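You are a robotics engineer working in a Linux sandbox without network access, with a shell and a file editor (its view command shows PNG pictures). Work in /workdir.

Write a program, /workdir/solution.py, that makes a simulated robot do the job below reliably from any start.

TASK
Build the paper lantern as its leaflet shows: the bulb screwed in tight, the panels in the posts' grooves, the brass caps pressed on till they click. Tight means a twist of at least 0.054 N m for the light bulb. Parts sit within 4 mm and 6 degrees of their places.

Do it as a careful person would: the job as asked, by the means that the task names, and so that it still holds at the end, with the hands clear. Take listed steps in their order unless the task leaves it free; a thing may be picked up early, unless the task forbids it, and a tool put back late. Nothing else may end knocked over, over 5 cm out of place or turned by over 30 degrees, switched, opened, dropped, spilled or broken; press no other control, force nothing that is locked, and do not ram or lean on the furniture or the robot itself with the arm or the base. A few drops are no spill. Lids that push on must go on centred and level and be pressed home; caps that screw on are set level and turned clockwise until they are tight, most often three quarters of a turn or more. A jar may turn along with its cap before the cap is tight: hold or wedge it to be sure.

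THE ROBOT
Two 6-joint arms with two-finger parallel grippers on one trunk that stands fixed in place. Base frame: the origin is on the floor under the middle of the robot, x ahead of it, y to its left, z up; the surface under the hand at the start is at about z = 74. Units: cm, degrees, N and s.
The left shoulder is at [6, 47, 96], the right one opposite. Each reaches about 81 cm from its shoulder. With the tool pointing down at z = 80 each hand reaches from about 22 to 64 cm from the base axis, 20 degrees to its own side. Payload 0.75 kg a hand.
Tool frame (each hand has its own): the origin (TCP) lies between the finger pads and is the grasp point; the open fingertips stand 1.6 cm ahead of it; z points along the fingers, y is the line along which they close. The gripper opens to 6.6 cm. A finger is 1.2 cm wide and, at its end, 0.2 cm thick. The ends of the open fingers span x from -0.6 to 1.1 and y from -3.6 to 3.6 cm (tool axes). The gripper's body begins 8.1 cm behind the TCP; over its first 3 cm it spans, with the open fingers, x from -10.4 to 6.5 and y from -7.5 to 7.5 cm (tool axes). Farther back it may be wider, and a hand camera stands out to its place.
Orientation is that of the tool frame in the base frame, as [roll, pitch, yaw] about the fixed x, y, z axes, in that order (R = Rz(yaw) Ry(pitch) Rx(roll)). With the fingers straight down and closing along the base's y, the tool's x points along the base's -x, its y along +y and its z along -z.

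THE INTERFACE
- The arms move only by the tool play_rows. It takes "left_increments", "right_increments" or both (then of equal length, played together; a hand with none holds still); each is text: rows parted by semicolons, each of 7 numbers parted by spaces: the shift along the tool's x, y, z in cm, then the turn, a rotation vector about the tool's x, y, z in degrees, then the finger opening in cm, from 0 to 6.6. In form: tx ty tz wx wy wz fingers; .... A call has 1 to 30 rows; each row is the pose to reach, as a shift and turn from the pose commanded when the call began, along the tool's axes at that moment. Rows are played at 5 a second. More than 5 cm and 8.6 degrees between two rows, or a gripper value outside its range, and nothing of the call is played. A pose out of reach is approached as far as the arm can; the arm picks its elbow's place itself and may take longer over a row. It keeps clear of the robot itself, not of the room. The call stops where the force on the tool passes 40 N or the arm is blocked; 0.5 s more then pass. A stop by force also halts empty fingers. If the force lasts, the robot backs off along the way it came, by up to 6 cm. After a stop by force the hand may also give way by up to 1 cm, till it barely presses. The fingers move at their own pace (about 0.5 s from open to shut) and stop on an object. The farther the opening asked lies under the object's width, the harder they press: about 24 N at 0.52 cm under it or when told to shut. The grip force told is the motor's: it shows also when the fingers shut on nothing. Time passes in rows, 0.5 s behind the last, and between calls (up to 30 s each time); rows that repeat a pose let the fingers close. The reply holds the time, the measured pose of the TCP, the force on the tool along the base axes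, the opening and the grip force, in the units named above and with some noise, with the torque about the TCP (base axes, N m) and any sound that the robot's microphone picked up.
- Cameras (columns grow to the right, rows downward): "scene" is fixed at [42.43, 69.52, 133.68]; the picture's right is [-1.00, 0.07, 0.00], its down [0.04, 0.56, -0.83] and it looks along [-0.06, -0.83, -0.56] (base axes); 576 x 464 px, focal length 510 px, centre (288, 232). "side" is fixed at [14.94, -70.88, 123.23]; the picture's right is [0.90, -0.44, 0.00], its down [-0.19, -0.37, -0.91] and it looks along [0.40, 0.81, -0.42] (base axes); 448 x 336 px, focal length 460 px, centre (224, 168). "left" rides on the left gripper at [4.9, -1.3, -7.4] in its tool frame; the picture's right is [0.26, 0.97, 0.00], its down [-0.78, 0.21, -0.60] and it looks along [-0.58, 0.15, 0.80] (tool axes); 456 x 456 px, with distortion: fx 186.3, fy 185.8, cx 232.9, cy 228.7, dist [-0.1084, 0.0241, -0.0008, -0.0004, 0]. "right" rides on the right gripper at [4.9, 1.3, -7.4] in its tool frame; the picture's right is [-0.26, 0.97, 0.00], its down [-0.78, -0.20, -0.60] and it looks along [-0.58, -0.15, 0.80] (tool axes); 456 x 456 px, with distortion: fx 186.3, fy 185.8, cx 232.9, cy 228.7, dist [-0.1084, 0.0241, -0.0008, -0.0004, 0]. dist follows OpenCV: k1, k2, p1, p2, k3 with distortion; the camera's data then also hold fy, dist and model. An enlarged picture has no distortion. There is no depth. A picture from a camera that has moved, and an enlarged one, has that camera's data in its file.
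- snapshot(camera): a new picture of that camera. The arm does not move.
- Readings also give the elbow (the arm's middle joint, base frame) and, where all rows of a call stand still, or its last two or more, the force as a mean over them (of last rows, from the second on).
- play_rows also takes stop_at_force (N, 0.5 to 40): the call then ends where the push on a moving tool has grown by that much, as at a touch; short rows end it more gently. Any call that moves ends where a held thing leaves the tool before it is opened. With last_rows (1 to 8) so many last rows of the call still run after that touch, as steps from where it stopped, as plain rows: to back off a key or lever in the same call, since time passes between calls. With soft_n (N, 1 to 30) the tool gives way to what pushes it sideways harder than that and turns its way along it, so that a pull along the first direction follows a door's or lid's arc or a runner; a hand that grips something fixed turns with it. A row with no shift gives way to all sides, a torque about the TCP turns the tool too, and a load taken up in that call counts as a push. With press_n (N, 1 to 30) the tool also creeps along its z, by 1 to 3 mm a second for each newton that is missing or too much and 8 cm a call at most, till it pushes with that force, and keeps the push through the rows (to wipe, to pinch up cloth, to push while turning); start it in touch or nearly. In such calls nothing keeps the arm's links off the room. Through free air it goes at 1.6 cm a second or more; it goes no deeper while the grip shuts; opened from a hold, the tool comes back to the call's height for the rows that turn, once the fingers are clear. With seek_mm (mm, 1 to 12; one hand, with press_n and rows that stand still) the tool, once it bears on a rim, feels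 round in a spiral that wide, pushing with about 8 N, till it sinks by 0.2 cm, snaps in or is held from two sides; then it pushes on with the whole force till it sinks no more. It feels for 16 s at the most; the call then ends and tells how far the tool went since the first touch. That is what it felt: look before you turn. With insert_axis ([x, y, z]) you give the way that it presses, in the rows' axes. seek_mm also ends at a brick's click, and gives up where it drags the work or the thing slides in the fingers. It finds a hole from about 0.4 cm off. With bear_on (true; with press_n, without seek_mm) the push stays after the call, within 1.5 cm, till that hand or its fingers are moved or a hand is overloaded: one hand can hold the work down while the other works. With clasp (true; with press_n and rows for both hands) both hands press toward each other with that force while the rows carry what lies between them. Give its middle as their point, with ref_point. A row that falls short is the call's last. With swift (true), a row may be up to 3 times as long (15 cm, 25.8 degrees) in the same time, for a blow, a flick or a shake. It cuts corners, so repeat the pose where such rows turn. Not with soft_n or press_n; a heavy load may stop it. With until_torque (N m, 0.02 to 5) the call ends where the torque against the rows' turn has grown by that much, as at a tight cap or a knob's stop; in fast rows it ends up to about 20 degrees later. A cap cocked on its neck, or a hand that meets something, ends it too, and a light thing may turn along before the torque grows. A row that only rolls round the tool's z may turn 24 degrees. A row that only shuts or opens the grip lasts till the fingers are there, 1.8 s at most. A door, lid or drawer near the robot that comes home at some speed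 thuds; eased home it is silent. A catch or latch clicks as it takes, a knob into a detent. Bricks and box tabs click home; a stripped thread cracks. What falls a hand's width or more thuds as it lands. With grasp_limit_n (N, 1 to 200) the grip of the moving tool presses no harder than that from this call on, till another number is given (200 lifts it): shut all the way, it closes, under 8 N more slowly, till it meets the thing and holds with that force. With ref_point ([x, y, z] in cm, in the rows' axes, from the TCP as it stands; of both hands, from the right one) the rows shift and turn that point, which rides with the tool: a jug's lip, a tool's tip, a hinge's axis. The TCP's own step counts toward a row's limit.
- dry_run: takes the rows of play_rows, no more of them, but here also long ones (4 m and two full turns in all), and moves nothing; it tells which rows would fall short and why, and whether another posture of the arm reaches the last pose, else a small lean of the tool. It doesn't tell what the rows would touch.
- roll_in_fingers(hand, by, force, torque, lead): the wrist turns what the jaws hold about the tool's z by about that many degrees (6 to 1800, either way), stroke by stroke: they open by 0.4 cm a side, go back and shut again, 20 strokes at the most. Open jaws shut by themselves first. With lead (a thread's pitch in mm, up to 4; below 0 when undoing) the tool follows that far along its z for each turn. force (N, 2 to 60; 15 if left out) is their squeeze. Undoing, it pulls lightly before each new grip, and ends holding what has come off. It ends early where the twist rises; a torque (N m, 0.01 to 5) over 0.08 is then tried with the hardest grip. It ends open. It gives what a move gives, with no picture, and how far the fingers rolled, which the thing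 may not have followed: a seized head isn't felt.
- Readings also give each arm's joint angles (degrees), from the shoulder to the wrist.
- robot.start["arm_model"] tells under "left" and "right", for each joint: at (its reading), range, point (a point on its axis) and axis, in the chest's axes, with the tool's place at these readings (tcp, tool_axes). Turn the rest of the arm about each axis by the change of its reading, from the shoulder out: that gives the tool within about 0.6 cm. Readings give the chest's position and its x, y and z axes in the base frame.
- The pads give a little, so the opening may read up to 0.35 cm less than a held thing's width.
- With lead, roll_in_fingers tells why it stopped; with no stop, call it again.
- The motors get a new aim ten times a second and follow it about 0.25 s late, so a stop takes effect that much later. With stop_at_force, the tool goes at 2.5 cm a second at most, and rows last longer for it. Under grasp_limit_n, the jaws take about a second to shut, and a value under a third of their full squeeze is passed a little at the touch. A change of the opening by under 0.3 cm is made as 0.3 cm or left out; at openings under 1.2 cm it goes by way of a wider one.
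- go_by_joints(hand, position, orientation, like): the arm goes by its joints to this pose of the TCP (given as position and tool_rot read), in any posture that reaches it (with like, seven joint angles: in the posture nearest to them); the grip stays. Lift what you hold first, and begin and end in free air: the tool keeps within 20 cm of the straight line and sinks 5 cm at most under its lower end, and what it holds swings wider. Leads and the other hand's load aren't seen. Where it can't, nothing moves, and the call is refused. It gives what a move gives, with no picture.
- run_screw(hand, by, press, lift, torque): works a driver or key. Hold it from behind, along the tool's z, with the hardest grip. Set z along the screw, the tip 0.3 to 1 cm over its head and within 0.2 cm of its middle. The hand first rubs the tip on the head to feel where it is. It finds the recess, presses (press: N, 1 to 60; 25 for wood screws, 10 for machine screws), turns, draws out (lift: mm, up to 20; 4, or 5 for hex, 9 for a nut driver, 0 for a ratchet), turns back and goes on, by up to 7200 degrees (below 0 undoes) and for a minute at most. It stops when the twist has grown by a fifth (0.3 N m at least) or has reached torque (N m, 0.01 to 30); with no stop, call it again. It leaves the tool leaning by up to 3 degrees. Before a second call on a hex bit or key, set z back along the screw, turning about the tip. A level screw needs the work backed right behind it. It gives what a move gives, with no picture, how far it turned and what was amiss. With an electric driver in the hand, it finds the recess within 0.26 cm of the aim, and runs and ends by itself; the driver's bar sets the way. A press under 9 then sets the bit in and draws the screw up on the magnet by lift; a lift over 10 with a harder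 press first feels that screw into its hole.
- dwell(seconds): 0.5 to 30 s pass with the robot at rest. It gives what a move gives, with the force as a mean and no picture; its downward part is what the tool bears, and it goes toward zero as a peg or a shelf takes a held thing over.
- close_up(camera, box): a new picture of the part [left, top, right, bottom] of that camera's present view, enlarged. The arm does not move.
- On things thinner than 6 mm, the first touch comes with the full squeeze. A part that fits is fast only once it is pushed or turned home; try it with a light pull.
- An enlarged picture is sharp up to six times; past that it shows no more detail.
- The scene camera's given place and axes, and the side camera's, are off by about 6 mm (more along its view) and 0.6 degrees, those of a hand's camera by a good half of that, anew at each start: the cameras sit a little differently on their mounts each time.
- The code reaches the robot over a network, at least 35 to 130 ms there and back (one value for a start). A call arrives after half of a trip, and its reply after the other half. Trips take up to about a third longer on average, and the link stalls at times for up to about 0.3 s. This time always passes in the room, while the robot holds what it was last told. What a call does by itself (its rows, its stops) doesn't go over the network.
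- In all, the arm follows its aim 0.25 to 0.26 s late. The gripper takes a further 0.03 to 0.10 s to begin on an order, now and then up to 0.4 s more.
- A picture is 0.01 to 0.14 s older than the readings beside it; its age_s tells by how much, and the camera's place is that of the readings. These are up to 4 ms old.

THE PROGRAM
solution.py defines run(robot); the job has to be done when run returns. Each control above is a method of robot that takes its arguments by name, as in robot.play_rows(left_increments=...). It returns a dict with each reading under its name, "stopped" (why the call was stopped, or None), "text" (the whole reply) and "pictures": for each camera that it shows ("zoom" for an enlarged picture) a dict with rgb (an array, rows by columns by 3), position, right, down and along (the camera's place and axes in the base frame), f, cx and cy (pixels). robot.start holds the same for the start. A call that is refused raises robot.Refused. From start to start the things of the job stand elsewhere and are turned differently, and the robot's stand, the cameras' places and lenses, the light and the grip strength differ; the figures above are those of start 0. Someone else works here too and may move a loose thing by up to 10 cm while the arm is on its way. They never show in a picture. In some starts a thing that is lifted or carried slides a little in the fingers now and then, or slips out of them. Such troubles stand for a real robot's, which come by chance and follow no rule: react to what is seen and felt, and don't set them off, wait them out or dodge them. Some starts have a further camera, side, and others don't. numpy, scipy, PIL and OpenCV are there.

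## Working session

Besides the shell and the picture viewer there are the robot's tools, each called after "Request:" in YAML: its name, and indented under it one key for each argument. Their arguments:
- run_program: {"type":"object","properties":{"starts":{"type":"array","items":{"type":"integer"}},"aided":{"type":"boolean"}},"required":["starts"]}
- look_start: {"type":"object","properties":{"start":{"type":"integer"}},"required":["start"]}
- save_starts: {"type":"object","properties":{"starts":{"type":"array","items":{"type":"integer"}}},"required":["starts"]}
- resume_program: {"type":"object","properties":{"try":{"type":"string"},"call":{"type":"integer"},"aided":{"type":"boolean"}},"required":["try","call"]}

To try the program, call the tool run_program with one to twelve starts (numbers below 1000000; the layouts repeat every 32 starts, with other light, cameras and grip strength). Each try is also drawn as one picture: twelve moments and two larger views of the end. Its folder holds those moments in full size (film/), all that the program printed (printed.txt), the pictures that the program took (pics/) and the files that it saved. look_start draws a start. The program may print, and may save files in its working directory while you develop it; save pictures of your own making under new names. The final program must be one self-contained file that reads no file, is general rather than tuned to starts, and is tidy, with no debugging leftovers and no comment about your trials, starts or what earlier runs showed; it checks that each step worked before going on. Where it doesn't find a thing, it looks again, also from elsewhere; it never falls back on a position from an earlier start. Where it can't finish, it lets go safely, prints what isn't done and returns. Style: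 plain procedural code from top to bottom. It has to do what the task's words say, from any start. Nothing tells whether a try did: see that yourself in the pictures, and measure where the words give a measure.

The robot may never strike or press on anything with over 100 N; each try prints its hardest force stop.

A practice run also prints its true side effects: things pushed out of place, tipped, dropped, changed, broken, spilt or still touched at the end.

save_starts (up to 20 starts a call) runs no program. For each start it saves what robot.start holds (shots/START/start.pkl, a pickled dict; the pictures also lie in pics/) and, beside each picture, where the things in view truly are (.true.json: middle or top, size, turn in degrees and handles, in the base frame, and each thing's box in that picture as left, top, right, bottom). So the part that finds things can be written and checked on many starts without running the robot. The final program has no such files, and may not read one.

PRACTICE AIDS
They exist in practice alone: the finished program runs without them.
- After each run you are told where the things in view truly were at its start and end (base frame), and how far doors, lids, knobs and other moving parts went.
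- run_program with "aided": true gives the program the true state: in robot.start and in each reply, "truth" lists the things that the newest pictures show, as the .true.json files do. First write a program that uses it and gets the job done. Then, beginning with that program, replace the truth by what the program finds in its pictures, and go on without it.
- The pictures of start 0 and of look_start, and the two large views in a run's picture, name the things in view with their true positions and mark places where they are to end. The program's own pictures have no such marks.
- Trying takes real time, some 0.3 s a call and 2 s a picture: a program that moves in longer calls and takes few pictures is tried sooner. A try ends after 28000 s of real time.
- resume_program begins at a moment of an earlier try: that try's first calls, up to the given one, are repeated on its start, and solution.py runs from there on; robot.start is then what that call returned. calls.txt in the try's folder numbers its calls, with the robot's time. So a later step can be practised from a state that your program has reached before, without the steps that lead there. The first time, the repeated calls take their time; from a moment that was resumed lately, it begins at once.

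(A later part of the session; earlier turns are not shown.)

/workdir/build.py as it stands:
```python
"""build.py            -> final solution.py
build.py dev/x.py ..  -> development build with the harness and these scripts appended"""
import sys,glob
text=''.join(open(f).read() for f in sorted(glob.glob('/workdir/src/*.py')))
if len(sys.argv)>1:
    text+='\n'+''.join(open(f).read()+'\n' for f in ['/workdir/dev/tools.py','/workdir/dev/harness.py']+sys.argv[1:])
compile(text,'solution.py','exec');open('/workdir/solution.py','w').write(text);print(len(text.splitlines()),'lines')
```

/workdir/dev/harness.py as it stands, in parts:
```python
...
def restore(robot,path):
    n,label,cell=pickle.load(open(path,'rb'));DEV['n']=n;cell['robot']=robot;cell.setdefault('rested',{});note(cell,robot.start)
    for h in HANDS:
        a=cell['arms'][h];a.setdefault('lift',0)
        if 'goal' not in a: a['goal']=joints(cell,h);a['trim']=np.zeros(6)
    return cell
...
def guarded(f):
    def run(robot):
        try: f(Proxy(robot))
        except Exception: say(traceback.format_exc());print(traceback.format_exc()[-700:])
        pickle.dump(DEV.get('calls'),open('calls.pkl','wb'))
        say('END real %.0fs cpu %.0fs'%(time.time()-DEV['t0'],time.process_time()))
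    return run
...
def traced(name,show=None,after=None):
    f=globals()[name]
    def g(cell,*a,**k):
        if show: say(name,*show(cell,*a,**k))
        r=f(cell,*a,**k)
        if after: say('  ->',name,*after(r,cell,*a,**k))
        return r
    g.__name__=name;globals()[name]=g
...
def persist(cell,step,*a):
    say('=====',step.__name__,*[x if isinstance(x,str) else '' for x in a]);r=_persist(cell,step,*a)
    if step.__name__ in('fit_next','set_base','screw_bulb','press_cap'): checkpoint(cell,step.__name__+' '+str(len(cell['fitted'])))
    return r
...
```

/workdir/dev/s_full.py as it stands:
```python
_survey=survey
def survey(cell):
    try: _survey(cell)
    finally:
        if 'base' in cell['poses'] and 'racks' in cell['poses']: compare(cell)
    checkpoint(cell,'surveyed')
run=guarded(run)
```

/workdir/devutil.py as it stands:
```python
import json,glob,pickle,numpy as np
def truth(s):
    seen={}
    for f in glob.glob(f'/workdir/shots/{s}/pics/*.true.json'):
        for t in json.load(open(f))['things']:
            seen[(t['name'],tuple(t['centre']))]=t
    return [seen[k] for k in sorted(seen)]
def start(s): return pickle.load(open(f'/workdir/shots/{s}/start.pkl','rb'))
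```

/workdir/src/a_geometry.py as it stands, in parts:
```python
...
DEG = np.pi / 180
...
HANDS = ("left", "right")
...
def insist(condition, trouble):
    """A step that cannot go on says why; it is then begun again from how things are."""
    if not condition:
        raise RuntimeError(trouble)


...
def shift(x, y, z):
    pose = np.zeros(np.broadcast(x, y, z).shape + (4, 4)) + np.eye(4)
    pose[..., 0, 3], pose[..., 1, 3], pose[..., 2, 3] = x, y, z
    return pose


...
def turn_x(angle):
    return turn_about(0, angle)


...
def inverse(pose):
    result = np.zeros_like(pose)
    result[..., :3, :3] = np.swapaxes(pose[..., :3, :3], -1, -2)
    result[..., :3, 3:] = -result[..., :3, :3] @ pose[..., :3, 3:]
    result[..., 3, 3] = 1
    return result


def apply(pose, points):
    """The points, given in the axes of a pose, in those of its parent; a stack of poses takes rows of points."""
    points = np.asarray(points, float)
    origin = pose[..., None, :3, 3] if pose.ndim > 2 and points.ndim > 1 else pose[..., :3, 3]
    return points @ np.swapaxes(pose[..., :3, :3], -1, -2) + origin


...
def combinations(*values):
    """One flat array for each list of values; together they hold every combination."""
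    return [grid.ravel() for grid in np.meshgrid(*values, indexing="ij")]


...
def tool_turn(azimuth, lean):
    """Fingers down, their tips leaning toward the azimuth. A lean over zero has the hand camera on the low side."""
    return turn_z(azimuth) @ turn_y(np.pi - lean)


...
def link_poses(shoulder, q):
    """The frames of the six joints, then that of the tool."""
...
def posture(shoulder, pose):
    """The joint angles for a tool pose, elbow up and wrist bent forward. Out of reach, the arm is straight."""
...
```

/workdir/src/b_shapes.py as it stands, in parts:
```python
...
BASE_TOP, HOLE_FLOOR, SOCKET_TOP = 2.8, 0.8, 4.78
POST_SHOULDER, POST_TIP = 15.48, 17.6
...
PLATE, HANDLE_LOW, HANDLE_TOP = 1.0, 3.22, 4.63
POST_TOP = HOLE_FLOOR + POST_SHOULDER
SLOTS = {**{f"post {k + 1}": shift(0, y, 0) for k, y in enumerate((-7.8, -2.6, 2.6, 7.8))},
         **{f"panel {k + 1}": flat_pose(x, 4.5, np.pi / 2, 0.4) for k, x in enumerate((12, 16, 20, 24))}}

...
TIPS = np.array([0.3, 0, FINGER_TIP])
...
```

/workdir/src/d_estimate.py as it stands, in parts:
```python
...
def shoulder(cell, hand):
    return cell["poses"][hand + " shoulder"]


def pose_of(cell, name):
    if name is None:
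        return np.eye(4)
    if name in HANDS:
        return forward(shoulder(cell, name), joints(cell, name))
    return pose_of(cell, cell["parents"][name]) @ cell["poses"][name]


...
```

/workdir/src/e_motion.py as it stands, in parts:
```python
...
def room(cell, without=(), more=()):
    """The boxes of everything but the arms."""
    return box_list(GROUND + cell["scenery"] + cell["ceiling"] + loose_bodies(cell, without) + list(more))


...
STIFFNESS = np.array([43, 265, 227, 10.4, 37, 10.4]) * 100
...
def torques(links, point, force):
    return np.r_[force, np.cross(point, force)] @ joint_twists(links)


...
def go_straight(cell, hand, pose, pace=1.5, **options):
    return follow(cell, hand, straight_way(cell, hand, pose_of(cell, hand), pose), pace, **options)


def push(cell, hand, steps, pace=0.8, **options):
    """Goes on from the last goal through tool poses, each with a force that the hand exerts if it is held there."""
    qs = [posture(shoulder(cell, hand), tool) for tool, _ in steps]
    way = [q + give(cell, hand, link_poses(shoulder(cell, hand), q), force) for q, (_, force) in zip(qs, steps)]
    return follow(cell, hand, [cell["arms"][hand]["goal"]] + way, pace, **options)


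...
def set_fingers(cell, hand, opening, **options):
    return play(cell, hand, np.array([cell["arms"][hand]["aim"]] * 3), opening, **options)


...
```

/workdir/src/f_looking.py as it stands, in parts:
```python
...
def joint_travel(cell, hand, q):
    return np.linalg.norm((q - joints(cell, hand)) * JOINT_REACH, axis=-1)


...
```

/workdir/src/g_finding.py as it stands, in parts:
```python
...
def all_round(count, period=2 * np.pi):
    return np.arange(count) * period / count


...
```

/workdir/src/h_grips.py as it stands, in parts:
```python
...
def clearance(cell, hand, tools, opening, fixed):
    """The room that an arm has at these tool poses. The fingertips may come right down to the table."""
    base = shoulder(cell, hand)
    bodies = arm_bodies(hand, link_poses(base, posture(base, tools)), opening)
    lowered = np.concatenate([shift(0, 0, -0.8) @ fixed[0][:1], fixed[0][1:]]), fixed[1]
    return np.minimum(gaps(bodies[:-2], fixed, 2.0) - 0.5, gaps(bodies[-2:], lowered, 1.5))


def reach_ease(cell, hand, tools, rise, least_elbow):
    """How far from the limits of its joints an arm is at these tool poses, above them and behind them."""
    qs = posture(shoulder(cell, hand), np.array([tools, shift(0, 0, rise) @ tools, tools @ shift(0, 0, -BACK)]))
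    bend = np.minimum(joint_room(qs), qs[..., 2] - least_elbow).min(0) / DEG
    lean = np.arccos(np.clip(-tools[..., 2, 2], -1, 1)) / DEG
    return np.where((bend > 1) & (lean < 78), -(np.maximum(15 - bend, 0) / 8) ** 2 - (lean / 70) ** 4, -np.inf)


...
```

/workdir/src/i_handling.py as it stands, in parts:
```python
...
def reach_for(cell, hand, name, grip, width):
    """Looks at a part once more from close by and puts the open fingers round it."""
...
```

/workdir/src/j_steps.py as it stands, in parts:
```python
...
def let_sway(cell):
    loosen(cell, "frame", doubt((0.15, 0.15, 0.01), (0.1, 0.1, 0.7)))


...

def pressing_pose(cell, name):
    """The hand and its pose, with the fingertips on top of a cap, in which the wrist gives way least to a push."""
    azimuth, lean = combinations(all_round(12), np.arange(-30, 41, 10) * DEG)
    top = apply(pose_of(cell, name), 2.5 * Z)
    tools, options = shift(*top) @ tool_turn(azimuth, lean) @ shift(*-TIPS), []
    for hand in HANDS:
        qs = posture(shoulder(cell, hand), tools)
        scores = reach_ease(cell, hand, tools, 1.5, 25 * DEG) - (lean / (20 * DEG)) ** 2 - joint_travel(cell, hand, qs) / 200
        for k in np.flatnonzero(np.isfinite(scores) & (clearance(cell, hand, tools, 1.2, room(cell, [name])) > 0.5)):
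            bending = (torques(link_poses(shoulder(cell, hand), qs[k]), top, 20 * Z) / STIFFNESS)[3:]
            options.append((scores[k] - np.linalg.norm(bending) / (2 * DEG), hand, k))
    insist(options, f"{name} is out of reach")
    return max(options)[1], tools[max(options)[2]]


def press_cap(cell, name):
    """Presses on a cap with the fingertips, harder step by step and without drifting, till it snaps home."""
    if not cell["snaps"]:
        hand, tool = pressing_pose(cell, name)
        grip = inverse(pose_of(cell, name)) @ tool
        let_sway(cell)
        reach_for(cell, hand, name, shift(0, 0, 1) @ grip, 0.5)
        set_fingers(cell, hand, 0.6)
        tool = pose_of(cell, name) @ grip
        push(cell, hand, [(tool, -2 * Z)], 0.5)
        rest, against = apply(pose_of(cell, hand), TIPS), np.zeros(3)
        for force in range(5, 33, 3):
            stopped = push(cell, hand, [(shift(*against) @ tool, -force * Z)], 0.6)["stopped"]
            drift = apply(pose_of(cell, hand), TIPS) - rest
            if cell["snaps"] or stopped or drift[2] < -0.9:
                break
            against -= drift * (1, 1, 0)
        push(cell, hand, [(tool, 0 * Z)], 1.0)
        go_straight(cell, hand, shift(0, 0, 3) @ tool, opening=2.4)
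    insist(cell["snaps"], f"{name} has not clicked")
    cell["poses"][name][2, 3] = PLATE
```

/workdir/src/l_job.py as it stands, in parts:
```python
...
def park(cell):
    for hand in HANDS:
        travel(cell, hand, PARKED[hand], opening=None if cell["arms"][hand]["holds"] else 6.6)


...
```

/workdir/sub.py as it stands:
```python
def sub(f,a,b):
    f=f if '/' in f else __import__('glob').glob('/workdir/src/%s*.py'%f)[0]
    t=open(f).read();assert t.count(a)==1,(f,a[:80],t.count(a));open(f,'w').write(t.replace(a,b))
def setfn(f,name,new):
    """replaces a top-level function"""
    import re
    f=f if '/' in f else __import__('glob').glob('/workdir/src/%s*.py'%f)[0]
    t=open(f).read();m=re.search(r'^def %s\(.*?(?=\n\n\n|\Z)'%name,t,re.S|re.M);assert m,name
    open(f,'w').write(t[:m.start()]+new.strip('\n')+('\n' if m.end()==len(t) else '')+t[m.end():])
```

View /tmp/m.png

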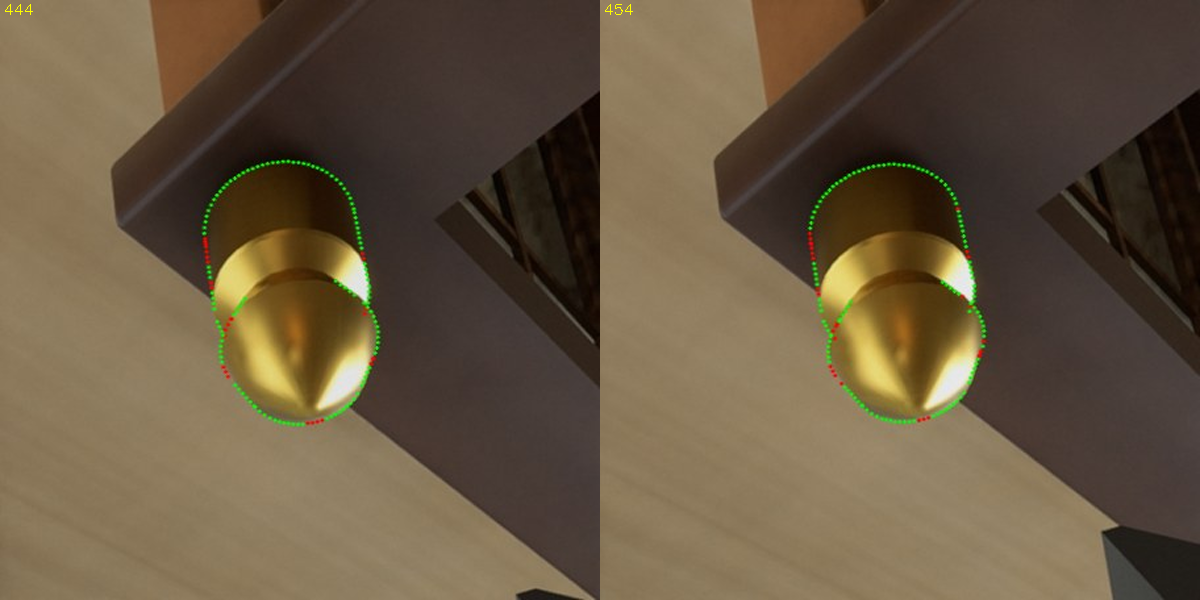

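```bash
cd /workdir && cat src/h_grips.py src/i_handling.py
```

```text
# ---------------------------------------------------------------- ways to hold the parts
# A grip is a pose of the tool in the part's axes. A cap that is taken askew turns as the fingers
# shut, so each grip has a second pose for when it is held. Ease is the opposite of cost.

BACK, SPARE, LIFT = 4.5, 0.9, 4.5
SLANT = {"bulb": 0.55, "cap": 0.12}


def grip_set(kind, grips, cost, width, squeeze=200, held=None):
    body = [(grips, np.concatenate([body_boxes(hand) for hand in HANDS]))]
    keep = gaps(body, box_list([(np.eye(4), SHAPES[kind]["boxes"])])) > 0.7
    return {"taken": grips[keep], "held": (grips if held is None else held)[keep], "cost": cost[keep],
            "width": (width + 0 * cost)[keep], "squeeze": squeeze}


def base_grips():
    azimuth, lean = combinations(all_round(24), np.arange(0, 46, 15) * DEG)
    low_edge = FINGER_TIP * np.cos(lean) + 0.6 * np.sin(lean)
    grips = shift(0, 0, BASE_TOP + 0.4 + low_edge) @ tool_turn(azimuth, lean) @ shift(-0.3, 0, 0)
    grips[:, :2, 3] -= 0.5 * grips[:, :2, 2]
    return grip_set("base", grips, (lean / (35 * DEG)) ** 2, 3.15)


def post_grips():
    height, azimuth, lean = combinations([8, 9.5, 11, 12.5, 14], all_round(4), np.arange(-60, 71, 10) * DEG)
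    cost = ((height - 9) / 4) ** 2 + ((np.abs(lean) - 40 * DEG) / (30 * DEG)) ** 2 + 1.0 * (lean <= 0)
    return grip_set("post", shift(0, 0, height) @ tool_turn(azimuth, lean) @ shift(-0.3, 0, 0), cost, 1.6)


def panel_grips():
    along, azimuth, lean = combinations(np.arange(-3.75, 3.8, 0.75), all_round(2), np.arange(-70, 71, 10) * DEG)
    grips = turn_z(azimuth) @ shift(along, 0, PANEL_HEIGHT - 0.3) @ tool_turn(0, lean) @ shift(-0.3, 0, 0)
    return grip_set("panel", grips, (along / 3.5) ** 2 + (lean / (60 * DEG)) ** 2 + 0.5 * (lean < -20 * DEG), 0.5)


def frame_grips():
    azimuth, lean = combinations(all_round(2), np.arange(-30, 61, 10) * DEG)
    grips = shift(0, 0, HANDLE_TOP - 0.6) @ tool_turn(azimuth, lean) @ shift(-0.3, 0, 0)
    return grip_set("frame", grips, ((lean - 15 * DEG) / (35 * DEG)) ** 2, 1.22)


def round_grips(kind, heights, skews, pull):
    """Grips all round a body of revolution; and, for one that lies, grips that are askew to it."""
    leans = np.arange(-130, 131, 10) * DEG
    sideways = all_round(24)[np.abs(np.sin(all_round(24))) < SLANT[kind]]
    height, azimuth, lean, skew = np.c_[combinations(heights, all_round(24), leans, [0]),
                                        combinations(heights, sideways, leans, np.array(skews) * DEG)]
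    width = 2 * np.interp(height + 0.5, *SHAPES[kind]["profile"].T[::-1]) + 2 * np.abs(skew)
    return shift(0, 0, height), skew, tool_turn(azimuth, lean) @ shift(-0.3, 0, -pull), width


def cap_grips():
    middle, skew, grips, width = round_grips("cap", [1.3], np.r_[-120:-14:15, 15:121:15], 0.95)
    endways = np.abs(skew) > 50 * DEG
    return grip_set("cap", middle @ turn_x(skew) @ grips, (wrap(skew, np.pi / 2) / (20 * DEG)) ** 2 + 2 * endways,
                    np.where(endways, 2.7 + 0.4 * np.abs(np.cos(skew)), width),
                    held=middle @ turn_x(endways * np.sign(skew) * np.pi / 2) @ grips)


def bulb_grips():
    middle, skew, grips, width = round_grips("bulb", [1.0, 2.5, 3.9, 5.3], [-30, -15, 15, 30], 0.4)
    cost = (skew / (15 * DEG)) ** 2 + ((middle[:, 2, 3] - 4.8) / 2.5) ** 2
    return grip_set("bulb", middle @ turn_x(skew) @ grips, cost, width, 12)


GRIPS = {"base": base_grips(), "post": post_grips(), "panel": panel_grips(), "frame": frame_grips(),
         "cap": cap_grips(), "bulb": bulb_grips()}


def clearance(cell, hand, tools, opening, fixed):
    """The room that an arm has at these tool poses. The fingertips may come right down to the table."""
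    base = shoulder(cell, hand)
    bodies = arm_bodies(hand, link_poses(base, posture(base, tools)), opening)
    lowered = np.concatenate([shift(0, 0, -0.8) @ fixed[0][:1], fixed[0][1:]]), fixed[1]
    return np.minimum(gaps(bodies[:-2], fixed, 2.0) - 0.5, gaps(bodies[-2:], lowered, 1.5))


def reach_ease(cell, hand, tools, rise, least_elbow):
    """How far from the limits of its joints an arm is at these tool poses, above them and behind them."""
    qs = posture(shoulder(cell, hand), np.array([tools, shift(0, 0, rise) @ tools, tools @ shift(0, 0, -BACK)]))
    bend = np.minimum(joint_room(qs), qs[..., 2] - least_elbow).min(0) / DEG
    lean = np.arccos(np.clip(-tools[..., 2, 2], -1, 1)) / DEG
    return np.where((bend > 1) & (lean < 78), -(np.maximum(15 - bend, 0) / 8) ** 2 - (lean / 70) ** 4, -np.inf)


def ease(cell, hand, name, places, state, before, rise=LIFT, most=1200):
    """For each place of a part and each grip, how easily a hand comes and goes there, added to an ease before.

    Only the most promising are tried for room; with most = 0, what stands in the way is disregarded.
    """
    grips, widths = GRIPS[kind_of(name)][state], GRIPS[kind_of(name)]["width"]
    if holder_of(cell, name):
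        grips, widths = inverse(cell["poses"][name])[None], np.array([cell["arms"][hand]["width"]])
    result = np.zeros((len(places), len(grips))) + before
    slant, down = np.abs(places[:, 2, :3] @ grips[:, :3, 1].T), places[:, 2, :3] @ grips[:, :3, 2].T < -0.2
    place, grip = np.nonzero(np.isfinite(result) & down & (slant < (0.6 if len(grips) == 1 else SLANT.get(kind_of(name), 0.12))))
    tools = places[place] @ grips[grip]
    reach = reach_ease(cell, hand, tools, rise, 25 * DEG if state == "taken" else 35 * DEG)
    score = result[place, grip] + reach - (slant[place, grip] / 0.25) ** 2
    best = np.flatnonzero(np.isfinite(score))
    best = best[np.argsort(-score[best])[:most or None]]
    fixed, free = room(cell, [name]), np.full(len(best), 1.5)
    for up, back in ((0, 0), (0, 0.5), (0, 1), (0.33, 0), (0.66, 0), (1, 0)):
        if most and len(best):
            passing = shift(0, 0, up * rise) @ tools[best] @ shift(0, 0, -back * BACK)
            free = np.minimum(free, clearance(cell, hand, passing, widths[grip[best]] + SPARE * (up == 0), fixed))
            best, free = best[free > 0.1], free[free > 0.1]
    result[:] = -np.inf
    result[place[best], grip[best]] = score[best] - (np.maximum(1.2 - free, 0) / 0.6) ** 2
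    return result


def ease_of_taking(cell, hand, name):
    """For each grip, how easily a hand takes a part where it is. Grips like those tried before count less."""
    if holder_of(cell, name):
        return np.array([0 if holder_of(cell, name) == hand else -np.inf])
    grips, pose = GRIPS[kind_of(name)], pose_of(cell, name)
    repeats = sum(np.linalg.norm((pose @ grips["taken"] - tool) * (3, 3, 3, 1), axis=(1, 2)) < 2
                  for by, tool in cell["tried"] if by == hand and np.linalg.norm((tool - pose)[:3, 3]) < 15)
    return ease(cell, hand, name, pose[None], "taken", -grips["cost"] - 3 * repeats)[0]


def best_move(cell, name, places, costs=0, rise=LIFT):
    """The easiest way to carry a part to one of the places: its ease, the hand, the grip's and the place's index."""
    moves = []
    for hand in HANDS:
        before = ease_of_taking(cell, hand, name) - np.reshape(costs, (-1, 1))
        scores = ease(cell, hand, name, places, "held", before, rise)
        place, grip = np.unravel_index(np.argmax(scores), scores.shape)
        moves.append((scores[place, grip], hand, grip, place))
    return max(moves, key=lambda move: move[0])


# ---------------------------------------------------------------- where the parts belong, in the base's axes

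GROOVE_TOP = POST_TOP - BASE_TOP
OVER_PINS = GROOVE_TOP + 2.6
BULB_TIGHT = 3.04


def post_place(corner):
    """A post at a corner, its grooves facing its neighbours."""
    return shift(*PITCH * CORNERS[corner], HOLE_FLOOR) @ turn_z(np.pi + corner * np.pi / 2)


def panel_place(side, flip=0, along=0, across=0, height=0, swing=0, end=1):
    """A panel on a side. One of its ends is shifted toward its post and outward; the other swings out."""
    return (turn_z(side * np.pi / 2) @ shift(end * (PANEL_HALF + along), PITCH + across, BASE_TOP + height)
            @ turn_z(-end * swing) @ shift(-end * PANEL_HALF, 0, 0) @ turn_z(flip * np.pi))


# In the leaflet's order: for each seat of a kind, the poses at which a hand may let go of the part.
GOALS = {"bulb": [shift(0, 0, SOCKET_TOP - 0.9) @ turn_z(all_round(24))],
         "post": [post_place(corner)[None] for corner in range(4)],
         "panel": [panel_place(side, np.arange(6) % 2, height=np.repeat([0, 2, 4], 2)) for side in range(4)],
         "frame": [shift(0, 0, POST_TOP) @ turn_z(all_round(4))],
         "cap": [shift(x, y, POST_TOP + PLATE) @ turn_z(all_round(24)) for x, y in PITCH * CORNERS]}
RISE = {"bulb": LIFT, "post": LIFT, "panel": OVER_PINS, "frame": LIFT, "cap": 3.0}


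def seat(cell, local):
    """Carries a pose, or a stack of them, from the base's axes to the room's."""
    return pose_of(cell, "base") @ local


def drop_costs(goals):
    return goals[:, 2, 3] - goals[0, 2, 3]


# ---------------------------------------------------------------- taking, carrying and letting go

WEIGHT = {"frame": 1.0, "base": 6.5}
RELAY_COST = 3.5
TABLE_EDGE = -8.0
RESTS = {"cap": np.r_[turn_z(all_round(12)) @ LYING["cap"], turn_z(all_round(12))],
         "bulb": turn_z(all_round(12)) @ LYING["bulb"], "frame": turn_z(all_round(12))}


def go_to(cell, hand, tool, **options):
    """Brings the tool to a pose through free air, with the other arm out of the way."""
    q = posture(shoulder(cell, hand), tool)
    make_room(cell, hand, [q])
    insist(travel(cell, hand, q, **options) or (
        travel(cell, OTHER[hand], PARKED[OTHER[hand]]) and travel(cell, hand, q, **options)), "no free way")


def widest_opening(cell, hand, name, tool, width):
    """An opening that leaves the fingers as much room outside as inside."""
    spares = np.arange(SPARE, 2.3, 0.2)
    free = clearance(cell, hand, np.array([tool] * len(spares)), width + spares, room(cell, [name]))
    return min(6.6, width + spares[np.argmax(np.minimum(free + 0.1, spares / 2) + 0.05 * spares)])


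def reach_for(cell, hand, name, grip, width):
    """Looks at a part once more from close by and puts the open fingers round it."""
    planned = pose_of(cell, name) @ grip
    go_to(cell, hand, planned @ shift(0, 0, -BACK), opening=widest_opening(cell, hand, name, planned, width), hold=1)
    seen = sharpen(cell, name, hand, [grip[:3, 3]], 0.12, [name], rounds=3)[name]
    if seen == 0 or (not seen and cell["parents"][name] is None):
        lose(cell, name)
    insist(seen, f"{name} is not where it was")
    tool = pose_of(cell, name) @ grip
    insist(np.linalg.norm(tool[:3, 3] - planned[:3, 3]) < 1.5, f"{name} has moved")
    make_room(cell, hand, [posture(shoulder(cell, hand), tool)])
    settle(cell, hand, tool @ shift(0, 0, -2.8), 0.25)
    settle(cell, hand, tool, 0.2, tries=2)


def take_hold(cell, hand, name, grip):
    holding, arm = GRIPS[kind_of(name)], cell["arms"][hand]
    taken, held, width = (holding[key][grip] for key in ("taken", "held", "width"))
    cell["tried"] = cell["tried"][-3:] + [(hand, pose_of(cell, name) @ taken)]
    reach_for(cell, hand, name, taken, width)
    tool = pose_of(cell, name) @ taken
    set_fingers(cell, hand, 0, grasp_limit_n=holding["squeeze"])
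    miss = to_twist(inverse(pose_of(cell, hand)) @ tool) * (1, 0, 1, 0, 1, 0)
    cell["rested"][name] = cell["poses"][name], cell["parents"][name]
    set_frame(cell, name, from_twist(miss) @ inverse(held), doubt(0.01, 0.1), hand)
    loosen(cell, name, slide_doubt(cell, name, 0.15, 2))
    if kind_of(name) in LYING:
        askew = max(abs(held[2, 1]), abs(taken[2, 1] - held[2, 1]))
        loosen(cell, name, doubt(0.03, (2, 2, 4 + 30 * askew * (askew < 0.7)), held))
    arm.update(holds=name, lift=WEIGHT.get(name, 0))


def pick_up(cell, hand, name, grip):
    take_hold(cell, hand, name, grip)
    go_straight(cell, hand, shift(0, 0, LIFT) @ pose_of(cell, hand), 1.2, hold=1)
    line_up(cell, hand, None, shape_of(name)["boxes"][0], 0.25)
    cell["tried"] = []


def let_go(cell, hand, pose, covariance, parent=None):
    """Opens the fingers and draws back. The part is taken to be at this pose."""
    arm = cell["arms"][hand]
    name, tool = arm["holds"], pose_of(cell, hand)
    arm.update(holds=None, lift=0)
    del cell["rested"][name]
    set_frame(cell, name, pose, covariance, parent)
    set_fingers(cell, hand, widest_opening(cell, hand, name, tool, arm["width"] + 0.2))
    go_straight(cell, hand, tool @ shift(0, 0, -BACK))


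def tool_for(cell, hand, place):
    """The tool's pose that brings the held part to a place."""
    return place @ inverse(cell["poses"][cell["arms"][hand]["holds"]])


def bring_over(cell, hand, place, rise=LIFT):
    go_to(cell, hand, tool_for(cell, hand, shift(0, 0, rise) @ place), hold=1)
    make_room(cell, hand, [posture(shoulder(cell, hand), tool_for(cell, hand, place))])


def hover(cell, hand, place, tolerance=0.2, tries=3):
    """Brings the held part to a place in free air."""
    settle(cell, hand, tool_for(cell, hand, place), tolerance, cell["poses"][cell["arms"][hand]["holds"]][:3, 3], tries)


def ease_in(cell, hand, *steps, pace=0.8):
    """Goes on through places of the held part, each with the force that it exerts if it is held up there."""
    return push(cell, hand, [(tool_for(cell, hand, place), force) for place, force in steps], pace)


def line_up(cell, hand, onto, points, tolerance, others=()):
    """Looks at the held part, and at what it goes onto, till some points of it are known well against that.

    Where the cameras at hand do not suffice, the other hand comes to look.
    """
    name = cell["arms"][hand]["holds"]
    loosen(cell, name, slide_doubt(cell, name, 0.15, 3))
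    if onto:
        loosen(cell, "base", doubt((0.1, 0.1, 0), (0, 0, 0.7)))
    names = [onto] * bool(onto) + list(others) + [name]
    seen = sharpen(cell, name, onto, points, tolerance, names)
    if not seen[name]:
        loosen(cell, name, slide_doubt(cell, name, 0.5, 20))
    if not seen[name] or seen.get(onto) == 0 or point_doubt(cell, onto, name, points) > 2 * tolerance:
        working = grown(arm_at(cell, hand, joints(cell, hand)), 5)
        again = sharpen(cell, name, onto, points, tolerance, names, OTHER[hand], working, 3)
        if onto == "base" and seen[onto] == again[onto] == 0:
            lose(cell, onto)
        insist(onto not in cell["lost"], "the base has moved")
        insist(seen[name] or again[name], f"{name} is not seen in the hand")


def on_table(cell):
    return [name for name in parts(cell, "base", *RESTS) if cell["parents"][name] is None]


def put_down(cell, hand, place):
    name = cell["arms"][hand]["holds"]
    check_places(cell, [other for other in on_table(cell) if np.linalg.norm((pose_of(cell, other) - place)[:2, 3])
                        < 11 + sum(np.abs(shape_of(part)["boxes"][..., :2]).max() for part in (name, other))])
    others = box_list(loose_bodies(cell))
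    insist(gaps([(place[None], shape_of(name)["boxes"])], others)[0] > 0, f"the place for {name} is taken")
    bring_over(cell, hand, place)
    line_up(cell, hand, None, [(0, 0, 0)], 0.2)
    hover(cell, hand, shift(0, 0, 1.2) @ place, 0.3)
    ease_in(cell, hand, (place, -(1 + cell["arms"][hand]["lift"]) * Z))
    let_go(cell, hand, place, resting_doubt(name, place, 0.4, 6))
    sharpen(cell, name, hand, [(0, 0, 0)], 0.15, [name], rounds=2)


def table_spots(cell, step):
    """Points of the table before the leaflets that things may be put on."""
    return apply(pose_of(cell, "racks"), grid_points(np.arange(-5, 27, step), np.arange(-39, 9, step), [0]))


def resting_places(cell, name, margin, count):
    """Some poses at which a part may be put down, a margin away from everything else."""
    places = (shift(*table_spots(cell, 1.5).T)[:, None] @ RESTS[kind_of(name)]).reshape(-1, 4, 4)
    places = cell["random"].permutation(places)[:5 * count]
    fixed = box_list(cell["scenery"] + loose_bodies(cell, [name]) + cell["reserved"])
    return places[gaps([(places, shape_of(name)["boxes"])], fixed, margin + 0.1) > margin][:count]


def onward_ease(cell, name, places, goals, before):
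    """How easily a part could get from each of the places to a goal, at once or by way of one more place."""
    kind, results = kind_of(name), []
    cell = dict(cell, parents={**cell["parents"], name: None})
    for hand in HANDS:
        at_goal = ease(cell, hand, name, goals, "held", -GRIPS[kind]["cost"], RISE[kind], 3000).max(0)
        for grips in (at_goal, -GRIPS[kind]["cost"] - 4 * RELAY_COST):
            results.append(ease(cell, hand, name, places, "taken", before[:, None] + grips).max(1))
    return np.max(results, 0)


def best_relay(cell, name, goals, later):
    """The best move to a place on the table, from where the part can be brought to a goal in a later cell."""
    best, taking = (-np.inf, None, None, None), [ease_of_taking(cell, hand, name) for hand in HANDS]
    for margin, count in ((4, 300), (2.5, 500), (1.5, 800), (1, 1200)):
        enough = best[0] > np.max(taking) - 3 * RELAY_COST or np.max(taking) == -np.inf
        places = [] if enough else resting_places(cell, name, margin, count)
        if len(places):
            putting = np.array([ease(cell, hand, name, places, "held", before, most=3000) for hand, before in zip(HANDS, taking)])
            scores = onward_ease(later, name, places, goals, putting.max((0, 2))) - RELAY_COST
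            k = np.argmax(scores)
            hand, grip = np.unravel_index(np.argmax(putting[:, k]), putting[:, k].shape)
            best = max(best, (scores[k], HANDS[hand], grip, places[k]), key=lambda move: move[0])
    return best


def fetch(cell, name, goals):
    """Takes a part so that it can be brought to one of the goals, if need be by way of a place on the table.

    Gives the hand that has it and the goal's index.
    """
    kind = kind_of(name)
    for _ in range(10):
        locate_lost(cell)
        holder = holder_of(cell, name)
        score, hand, grip, goal = best_move(cell, name, goals, drop_costs(goals), RISE[kind])
        relay = best_relay(cell, name, goals, cell) if score < -1.5 * RELAY_COST and kind in RESTS else (-np.inf,)
        if holder and relay[0] > score:
            put_down(cell, holder, relay[3])
        elif holder and score > -np.inf:
            return holder, goal
        elif holder:
            tools = tool_for(cell, holder, goals)
            free = np.minimum(clearance(cell, holder, tools, cell["arms"][holder]["width"], room(cell)),
                              10 * joint_room(posture(shoulder(cell, holder), tools)))
            insist(free.max() > -0.2, f"{name} is held so that it cannot be put anywhere")
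            return holder, np.argmax(free)
        else:
            score, hand, grip = max((score, hand, grip), relay[:3], key=lambda move: move[0])
            insist(score > -np.inf, f"{name} is out of reach")
            pick_up(cell, hand, name, grip)
    raise RuntimeError(f"{name} cannot be brought to its place")
```

```bash
cd /workdir && grep -n "def tool_turn" -A6 src/a_geometry.py; cat dev/e11.py; cat dev/harness.py | head -120
```

```text
121:def tool_turn(azimuth, lean):
122-    """Fingers down, their tips leaning toward the azimuth. A lean over zero has the hand camera on the low side."""
123-    return turn_z(azimuth) @ turn_y(np.pi - lean)
124-
125-
126-def between(start, end, parts):
127-    """Poses on the straight way from one pose to another."""
exec(open('/workdir/dev/s_full.py').read())
traced('push',None,lambda r,c,h,s,*a,**k:('tips mm',((apply(pose_of(c,h),TIPS)-apply(s[-1][0],TIPS))*10).round(1),apply(pose_of(c,h),TIPS),'F',s[-1][1],'read',c['arms'][h]['force'],'w',c['arms'][h]['width'],lean_of(pose_of(c,h))))
def caps(robot):
    cell=restore(robot,'/workdir/runs/026_start3/cp_0576.pkl');cell['snaps']=0
    persist(cell,press_cap,'cap 4')
    persist(cell,fit_next,'cap');persist(cell,press_cap,list(cell["fitted"].values())[-1]);park(cell)
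def turning(robot):
    cell=restore(robot,'/workdir/runs/026_start0/cp_0084.pkl')
    def see(h):
        loosen(cell,'base',doubt((.3,.3,.1),(1.5,1.5,8)))
        for cam in fixed_cameras(cell): look(cell,cam,['base'],round_about(corners_of(cell,'base'),2))
        say('base',brief(pose_of(cell,'base')),'hand yaw %.1f'%(heading(pose_of(cell,h)[:3,1])/DEG),'tq',DEV['calls'][-1][3][h+'_ft_torque'],'w',cell['arms'][h]['width'])
    start=pose_of(cell,'base');start=flat_pose(*start[:2,3],heading(start[:3,0]),start[2,3])
    h='left';path=np.array([start@turn_z(a*DEG) for a in (-20,0,20)]+[shift(-3,2,0)@start])
    sc=ease(cell,h,'base',path,'taken',ease_of_taking(cell,h,'base'),.5).min(0);g=np.argmax(sc);say(sc[g])
    take_hold(cell,h,'base',g)
    def move(dx,dy,da,lift):
        P=pose_of(cell,'base');P=flat_pose(P[0,3]+dx,P[1,3]+dy,heading(P[:3,0])+da*DEG,start[2,3])
        say('--- move',dx,dy,da,'lift',lift);ease_in(cell,h,(P,lift*Z),pace=.8);see(h)
    for lift,da in((3,15),(5,-15),(7,15),(9,-15)): move(0,0,0,lift);move(0,0,da,lift)
    move(-3,2,0,7)
    for lift,da in((7,8),(7,-8),(5,8),(5,-8),(3,8)): move(0,0,da,lift)
    move(3,-2,-10,3);move(-3,2,10,3)
def run(robot): (caps if robot.start['time_s']>900 else turning)(robot)
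run=guarded(run)
import re,traceback
DEV={'n':0,'t':0,'log':None,'views':0,'t0':time.time(),'last':None,'cell':None}
def say(*a):
    if DEV['log'] is None: DEV['log']=open('log.txt','w');os.makedirs('views',exist_ok=True)
    print('[%d %.0fs]'%(DEV['n'],DEV['t']),*[('%.2f'%x if isinstance(x,float) else x) for x in a],file=DEV['log'],flush=True)
class Proxy:
    def __init__(s,robot): s.r=robot;s.start=robot.start;s.Refused=robot.Refused
    def __getattr__(s,k):
        def call(**kw):
            try: r=getattr(s.r,k)(**kw)
            except s.Refused as e: say('REFUSED',k,str(e)[:300]);raise
            DEV['n']+=1;DEV['t']=r.get('time_s',DEV['t']);DEV['last']=r
            if k not in('close_up','snapshot'): DEV.setdefault('calls',[]).append((DEV['n'],k,kw,{a:b for a,b in r.items() if a not in('pictures','text','truth')}))
            extra=[l for l in r['text'].splitlines() if not re.match(r'(stops so far|time_s|left_|right_|chest|left joints|right joints|left joints allow)',l) and l.strip() and 'joints allow' not in l]
            if k not in('close_up','snapshot') and (r['stopped'] or extra): say('   reply',k,(' | '.join(extra) or r['stopped'])[:300])
            return r
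        return call
def bare(cell): return dict(copy_of(cell),robot=None,lenses={k:{a:b for a,b in v.items() if a in('camera','dist','focal','centre','size')} for k,v in cell['lenses'].items()})
def checkpoint(cell,label):
    pickle.dump((DEV['n'],label,bare(cell)),open('cp_%04d.pkl'%DEV['n'],'wb'));say('CHECKPOINT',label)
def restore(robot,path):
    n,label,cell=pickle.load(open(path,'rb'));DEV['n']=n;cell['robot']=robot;cell.setdefault('rested',{});note(cell,robot.start)
    for h in HANDS:
        a=cell['arms'][h];a.setdefault('lift',0)
        if 'goal' not in a: a['goal']=joints(cell,h);a['trim']=np.zeros(6)
    return cell
_take_view=take_view
def take_view(cell,camera,points):
    v=_take_view(cell,camera,points);v['id']=DEV['n'];v['fits']=[]
    if DEV['log'] is None: say('')
    c=bare(cell);c['doubt']=c['doubt'].astype(np.float32) if 0 else c['doubt'][:6*len(c['slots']),:6*len(c['slots'])]
    pickle.dump((c,v),open('views/%04d.pkl'%v['id'],'wb'));Image.fromarray(v['rgb']).save('views/%04d.jpg'%v['id'],quality=88);return v
_match_shape=match_shape
def match_shape(view,shape,pose,spread,screens=()):
    f=_match_shape(view,shape,pose,spread,screens);DEV.setdefault('fits',[]).append((pose,f));return f
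_measure=measure
def measure(cell,view,name,leeway=None,**k):
    DEV['fits']=[];q=_measure(cell,view,name,leeway,**k);F=DEV['fits'];wide=bool(q and len(F)>1 and F[1][1] and F[1][1]['quality']==q);pose,f=F[int(wide)]
    if 'id' in view:
        if f:
            say('   see',view['id'],view['camera'].split()[0],name,'q%.2f n%d s%.0f'%(f['quality'],f['count'],f['surprise']),('WIDER' if wide else '') if q else 'REJECTED',f['twist'][:3],(f['twist'][3:]/DEG).round(1))
            view['fits'].append((pose@from_twist(f['twist']),f));Image.fromarray(draw(view,view['fits'])).save('views/%04d.jpg'%view['id'],quality=88)
        else: say('   see',view['id'],view['camera'].split()[0],name,'hidden')
    return q
def Q(q): return {k:v and round(float(v),2) for k,v in q.items()}
def brief(T): return '%s yaw %.1f tilt %.1f'%(T[:3,3],heading(T[:3,0] if abs(T[2,2])>.7 else T[:3,2])/DEG,np.arccos(np.clip(T[2,2],-1,1))/DEG)
def guarded(f):
    def run(robot):
        try: f(Proxy(robot))
        except Exception: say(traceback.format_exc());print(traceback.format_exc()[-700:])
        pickle.dump(DEV.get('calls'),open('calls.pkl','wb'))
        say('END real %.0fs cpu %.0fs'%(time.time()-DEV['t0'],time.process_time()))
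    return run
import sys;sys.path.insert(0,'/workdir')
from devutil import truth as saved_truth,start as saved_start
def which_start(robot):
    for s in range(32):
        if os.path.exists(f'/workdir/shots/{s}') and np.allclose(saved_start(s)['pictures']['scene']['position'],robot.start['pictures']['scene']['position'],atol=.02): return s

def lean_of(T): return 'lean %d az %d'%(round(np.arccos(min(1,-T[2,2]))/DEG*(1 if T[2,0]<=0 else -1)),round(heading(T[:3,2])/DEG))
def rel(cell,name,place):
    t=to_twist(inverse(place)@pose_of(cell,name));return 'mm %s deg %s'%((t[:3]*10).round(1),(t[3:]/DEG).round(1))
def photo(cell,camera,points,r=1): return take_view(cell,camera+' camera',round_about(points,r))

def traced(name,show=None,after=None):
    f=globals()[name]
    def g(cell,*a,**k):
        if show: say(name,*show(cell,*a,**k))
        r=f(cell,*a,**k)
        if after: say('  ->',name,*after(r,cell,*a,**k))
        return r
    g.__name__=name;globals()[name]=g
def held(cell,h): return cell['arms'][h]['holds']
traced('pick_up',lambda c,h,n,g,*a:(h,n,lean_of(pose_of(c,n)@GRIPS[kind_of(n)]['taken'][g]),'at',GRIPS[kind_of(n)]['held'][g][:3,3],brief(pose_of(c,n))),lambda r,c,h,*a:('width',c['arms'][h]['width']))
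traced('put_down',lambda c,h,p:(h,brief(p)))
traced('let_go',lambda c,h,*a:(h,held(c,h),brief(pose_of(c,held(c,h))),lean_of(pose_of(c,h))))
traced('hover',None,lambda r,c,h,p,*a,**k:(rel(c,held(c,h),p),))
traced('ease_in',None,lambda r,c,h,*s,**k:(rel(c,held(c,h),s[-1][0]),'F',s[-1][1],'read',c['arms'][h]['force']))
traced('line_up',None,lambda r,c,h,onto,pts,*a,**k:(onto,'sd %.3f'%point_doubt(c,onto,held(c,h),pts),rel(c,held(c,h),pose_of(c,onto))))
traced('in_grooves',None,lambda r,c,h,side:(r,[apply(inverse(pose_of(c,c['fitted']['post',k%4])),apply(pose_of(c,held(c,h)),PANEL_FEET))[:,:2].round(2).tolist() for k in (side,side+1)]))
traced('examine',None,lambda r,c,cam,n,g,spot:(cam,n,spot[:2],r,brief(pose_of(c,n)) if r else ''))
traced('choose_site',None,lambda r,c:(brief(r),'cpu %.0f'%time.process_time()))
traced('is_seated',None,lambda r,c,n,k:(n,k,r,rel(c,n,seat(c,GOALS[kind_of(n)][k][0])) if n in c['poses'] else ''))
traced('calibrate',None,lambda r,c,h,*a:(h,c['angles'][h+' offsets']/DEG,'sd',np.sqrt(np.diag(c['doubt'])[slot(c,h+' offsets')])/DEG))
traced('note_grooves',None,lambda r,c,v,n:(n,c['unread'].get(n,'read yaw %.0f'%(heading(pose_of(c,n)[:3,0])/DEG))))
traced('slide_base',lambda c,p:(brief(p[0]),'->',brief(p[-1])),lambda r,c,p:(brief(pose_of(c,'base')),))
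traced('locate_racks',None,lambda r,c:(brief(pose_of(c,'racks')),))
traced('lose',lambda c,n:(n,))
traced('travel',None,None)
_persist=persist
def persist(cell,step,*a):
    say('=====',step.__name__,*[x if isinstance(x,str) else '' for x in a]);r=_persist(cell,step,*a)
    if step.__name__ in('fit_next','set_base','screw_bulb','press_cap'): checkpoint(cell,step.__name__+' '+str(len(cell['fitted'])))
    return r
_print=print
def print(*a,**k):
    if 'file' not in k: say('!!',*a)
    _print(*a,**k)
def layout_of(cell):
    b=pose_of(cell,'base')[:2,3];r=pose_of(cell,'racks')[:2,3]
    d={s:true_parts(saved_truth(s)) for s in range(32) if os.path.exists(f'/workdir/shots/{s}')}
    s=min(d,key=lambda s:np.linalg.norm(d[s]['base'][:2,3]-b)+np.linalg.norm(d[s]['post 1'][:2,3]+(0,7.8)-r)+abs(wrap(heading(d[s]['base'][:3,0])-heading(pose_of(cell,'base')[:3,0]),np.pi/2))*10)
    return s,d[s]
def compare(cell):
    s,P=layout_of(cell);out=['layout %d'%s]
    for n in KIT:
        if n not in cell['poses']: out.append(n+' MISSING');continue
        T=pose_of(cell,n);k=kind_of(n);m=lambda T:corners_of_shape(SHAPES[k],T).mean(0)
        U=min((P[o] for o in P if kind_of(o)==k),key=lambda U:np.linalg.norm(m(U)-m(T)));ax=2 if k in LYING else 0
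        e=np.linalg.norm((m(U)-m(T))[:2]);a=wrap(heading(T[:3,ax])-heading(U[:3,ax]),{'base':np.pi/2,'frame':np.pi,'panel':np.pi}.get(k,2*np.pi))/DEG
        out.append('%s %.1f/%.0f%s'%(n.replace(' ',''),e,a,'<<<' if e>1.2 or abs(a)>8 else ''))
    say('COMPARE',*out)
```

```bash
cd /workdir && cat > /tmp/ed12.py <<'EOF'
from sub import *
setfn('j_','pressing_pose','''def pressing_pose(cell, name):
    """The hand, its pose and its opening with which the fingertips straddle a cap's knob.

    The hand leans only toward one of its fingers, so that the knob cannot slide out from between them.
    """
    azimuth, lean, roll = combinations(all_round(24), np.array([-7, 0, 7]) * DEG, np.arange(-45, 46, 7.5) * DEG)
    knob, spread = apply(pose_of(cell, name), KNOB_HEIGHT * Z), np.maximum(np.abs(roll) + 10 * DEG, 30 * DEG)
    tools = shift(*knob) @ tool_turn(azimuth, lean) @ turn_x(roll) @ shift(-TIPS[0], 0, -TIPS[2] - KNOB * np.cos(spread))
    costs, options = (lean / (5 * DEG)) ** 2 + (roll / (20 * DEG)) ** 2 + cell["random"].uniform(0, 0.5, len(roll)), []
    for hand in HANDS:
        qs = posture(shoulder(cell, hand), tools)
        scores = reach_ease(cell, hand, tools, 1.5, 25 * DEG) - costs - joint_travel(cell, hand, qs) / 200
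        for k in np.flatnonzero(np.isfinite(scores) & (clearance(cell, hand, tools, 1.6, room(cell, [name])) > 0.5)):
            bending = (torques(link_poses(shoulder(cell, hand), qs[k]), knob, 20 * Z) / STIFFNESS)[3:]
            options.append((scores[k] - np.linalg.norm(bending) / (2 * DEG), hand, k))
    insist(options, f"{name} is out of reach")
    _, hand, k = max(options)
    return hand, tools[k], 2 * KNOB * np.sin(spread[k])
''')
setfn('j_','press_cap','''def press_cap(cell, name):
    """Presses on a cap with the fingertips, harder step by step and without drifting, till it snaps home."""
    if not cell["snaps"]:
        hand, tool, opening = pressing_pose(cell, name)
        grip = inverse(pose_of(cell, name)) @ tool
        let_sway(cell)
        reach_for(cell, hand, name, grip @ shift(0, 0, -1), 0.5)
        set_fingers(cell, hand, opening)
        tool = pose_of(cell, name) @ grip
        push(cell, hand, [(tool, 1.5 * tool[:3, 2])], 0.5)
        rest, against = apply(pose_of(cell, hand), TIPS), np.zeros(3)
        for force in range(5, 33, 3):
            stopped = push(cell, hand, [(shift(*against) @ tool, -force * Z)], 0.6)["stopped"]
            drift = apply(pose_of(cell, hand), TIPS) - rest
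            if cell["snaps"] or stopped or drift[2] < -0.9:
                break
            against -= drift * (1, 1, 0)
        push(cell, hand, [(tool, 0 * Z)], 1.0)
        go_straight(cell, hand, tool @ shift(0, 0, -3), opening=2.6)
    insist(cell["snaps"], f"{name} has not clicked")
    cell["poses"][name][2, 3] = PLATE
''')
sub('b_','POST_TOP = HOLE_FLOOR + POST_SHOULDER\n','POST_TOP = HOLE_FLOOR + POST_SHOULDER\nKNOB, KNOB_HEIGHT = 0.85, 1.85\n')
EOF
python3 /tmp/ed12.py 2>&1 || PYTHONPATH=/workdir python3 /tmp/ed12.py
cat > dev/e12.py <<'EOF'
exec(open('/workdir/dev/s_full.py').read())
traced('pressing_pose',None,lambda r,c,n:(r[0],'opening',r[2],'x',r[1][:3,0],'y',r[1][:3,1],'z',r[1][:3,2]))
def caps(robot):
    cell=restore(robot,'/workdir/runs/029_start2/cp_0442.pkl' if robot.start['time_s']<880 else '/workdir/runs/029_start4/cp_0470.pkl');cell['snaps']=0
    persist(cell,press_cap,'cap 2')
    for _ in range(3):
        persist(cell,fit_next,'cap');persist(cell,press_cap,list(cell["fitted"].values())[-1])
    park(cell)
run=guarded(caps)
EOF
grep -n "push\|press" dev/s_full.py; python3 build.py dev/e12.py
```

```text
2810 lines
```

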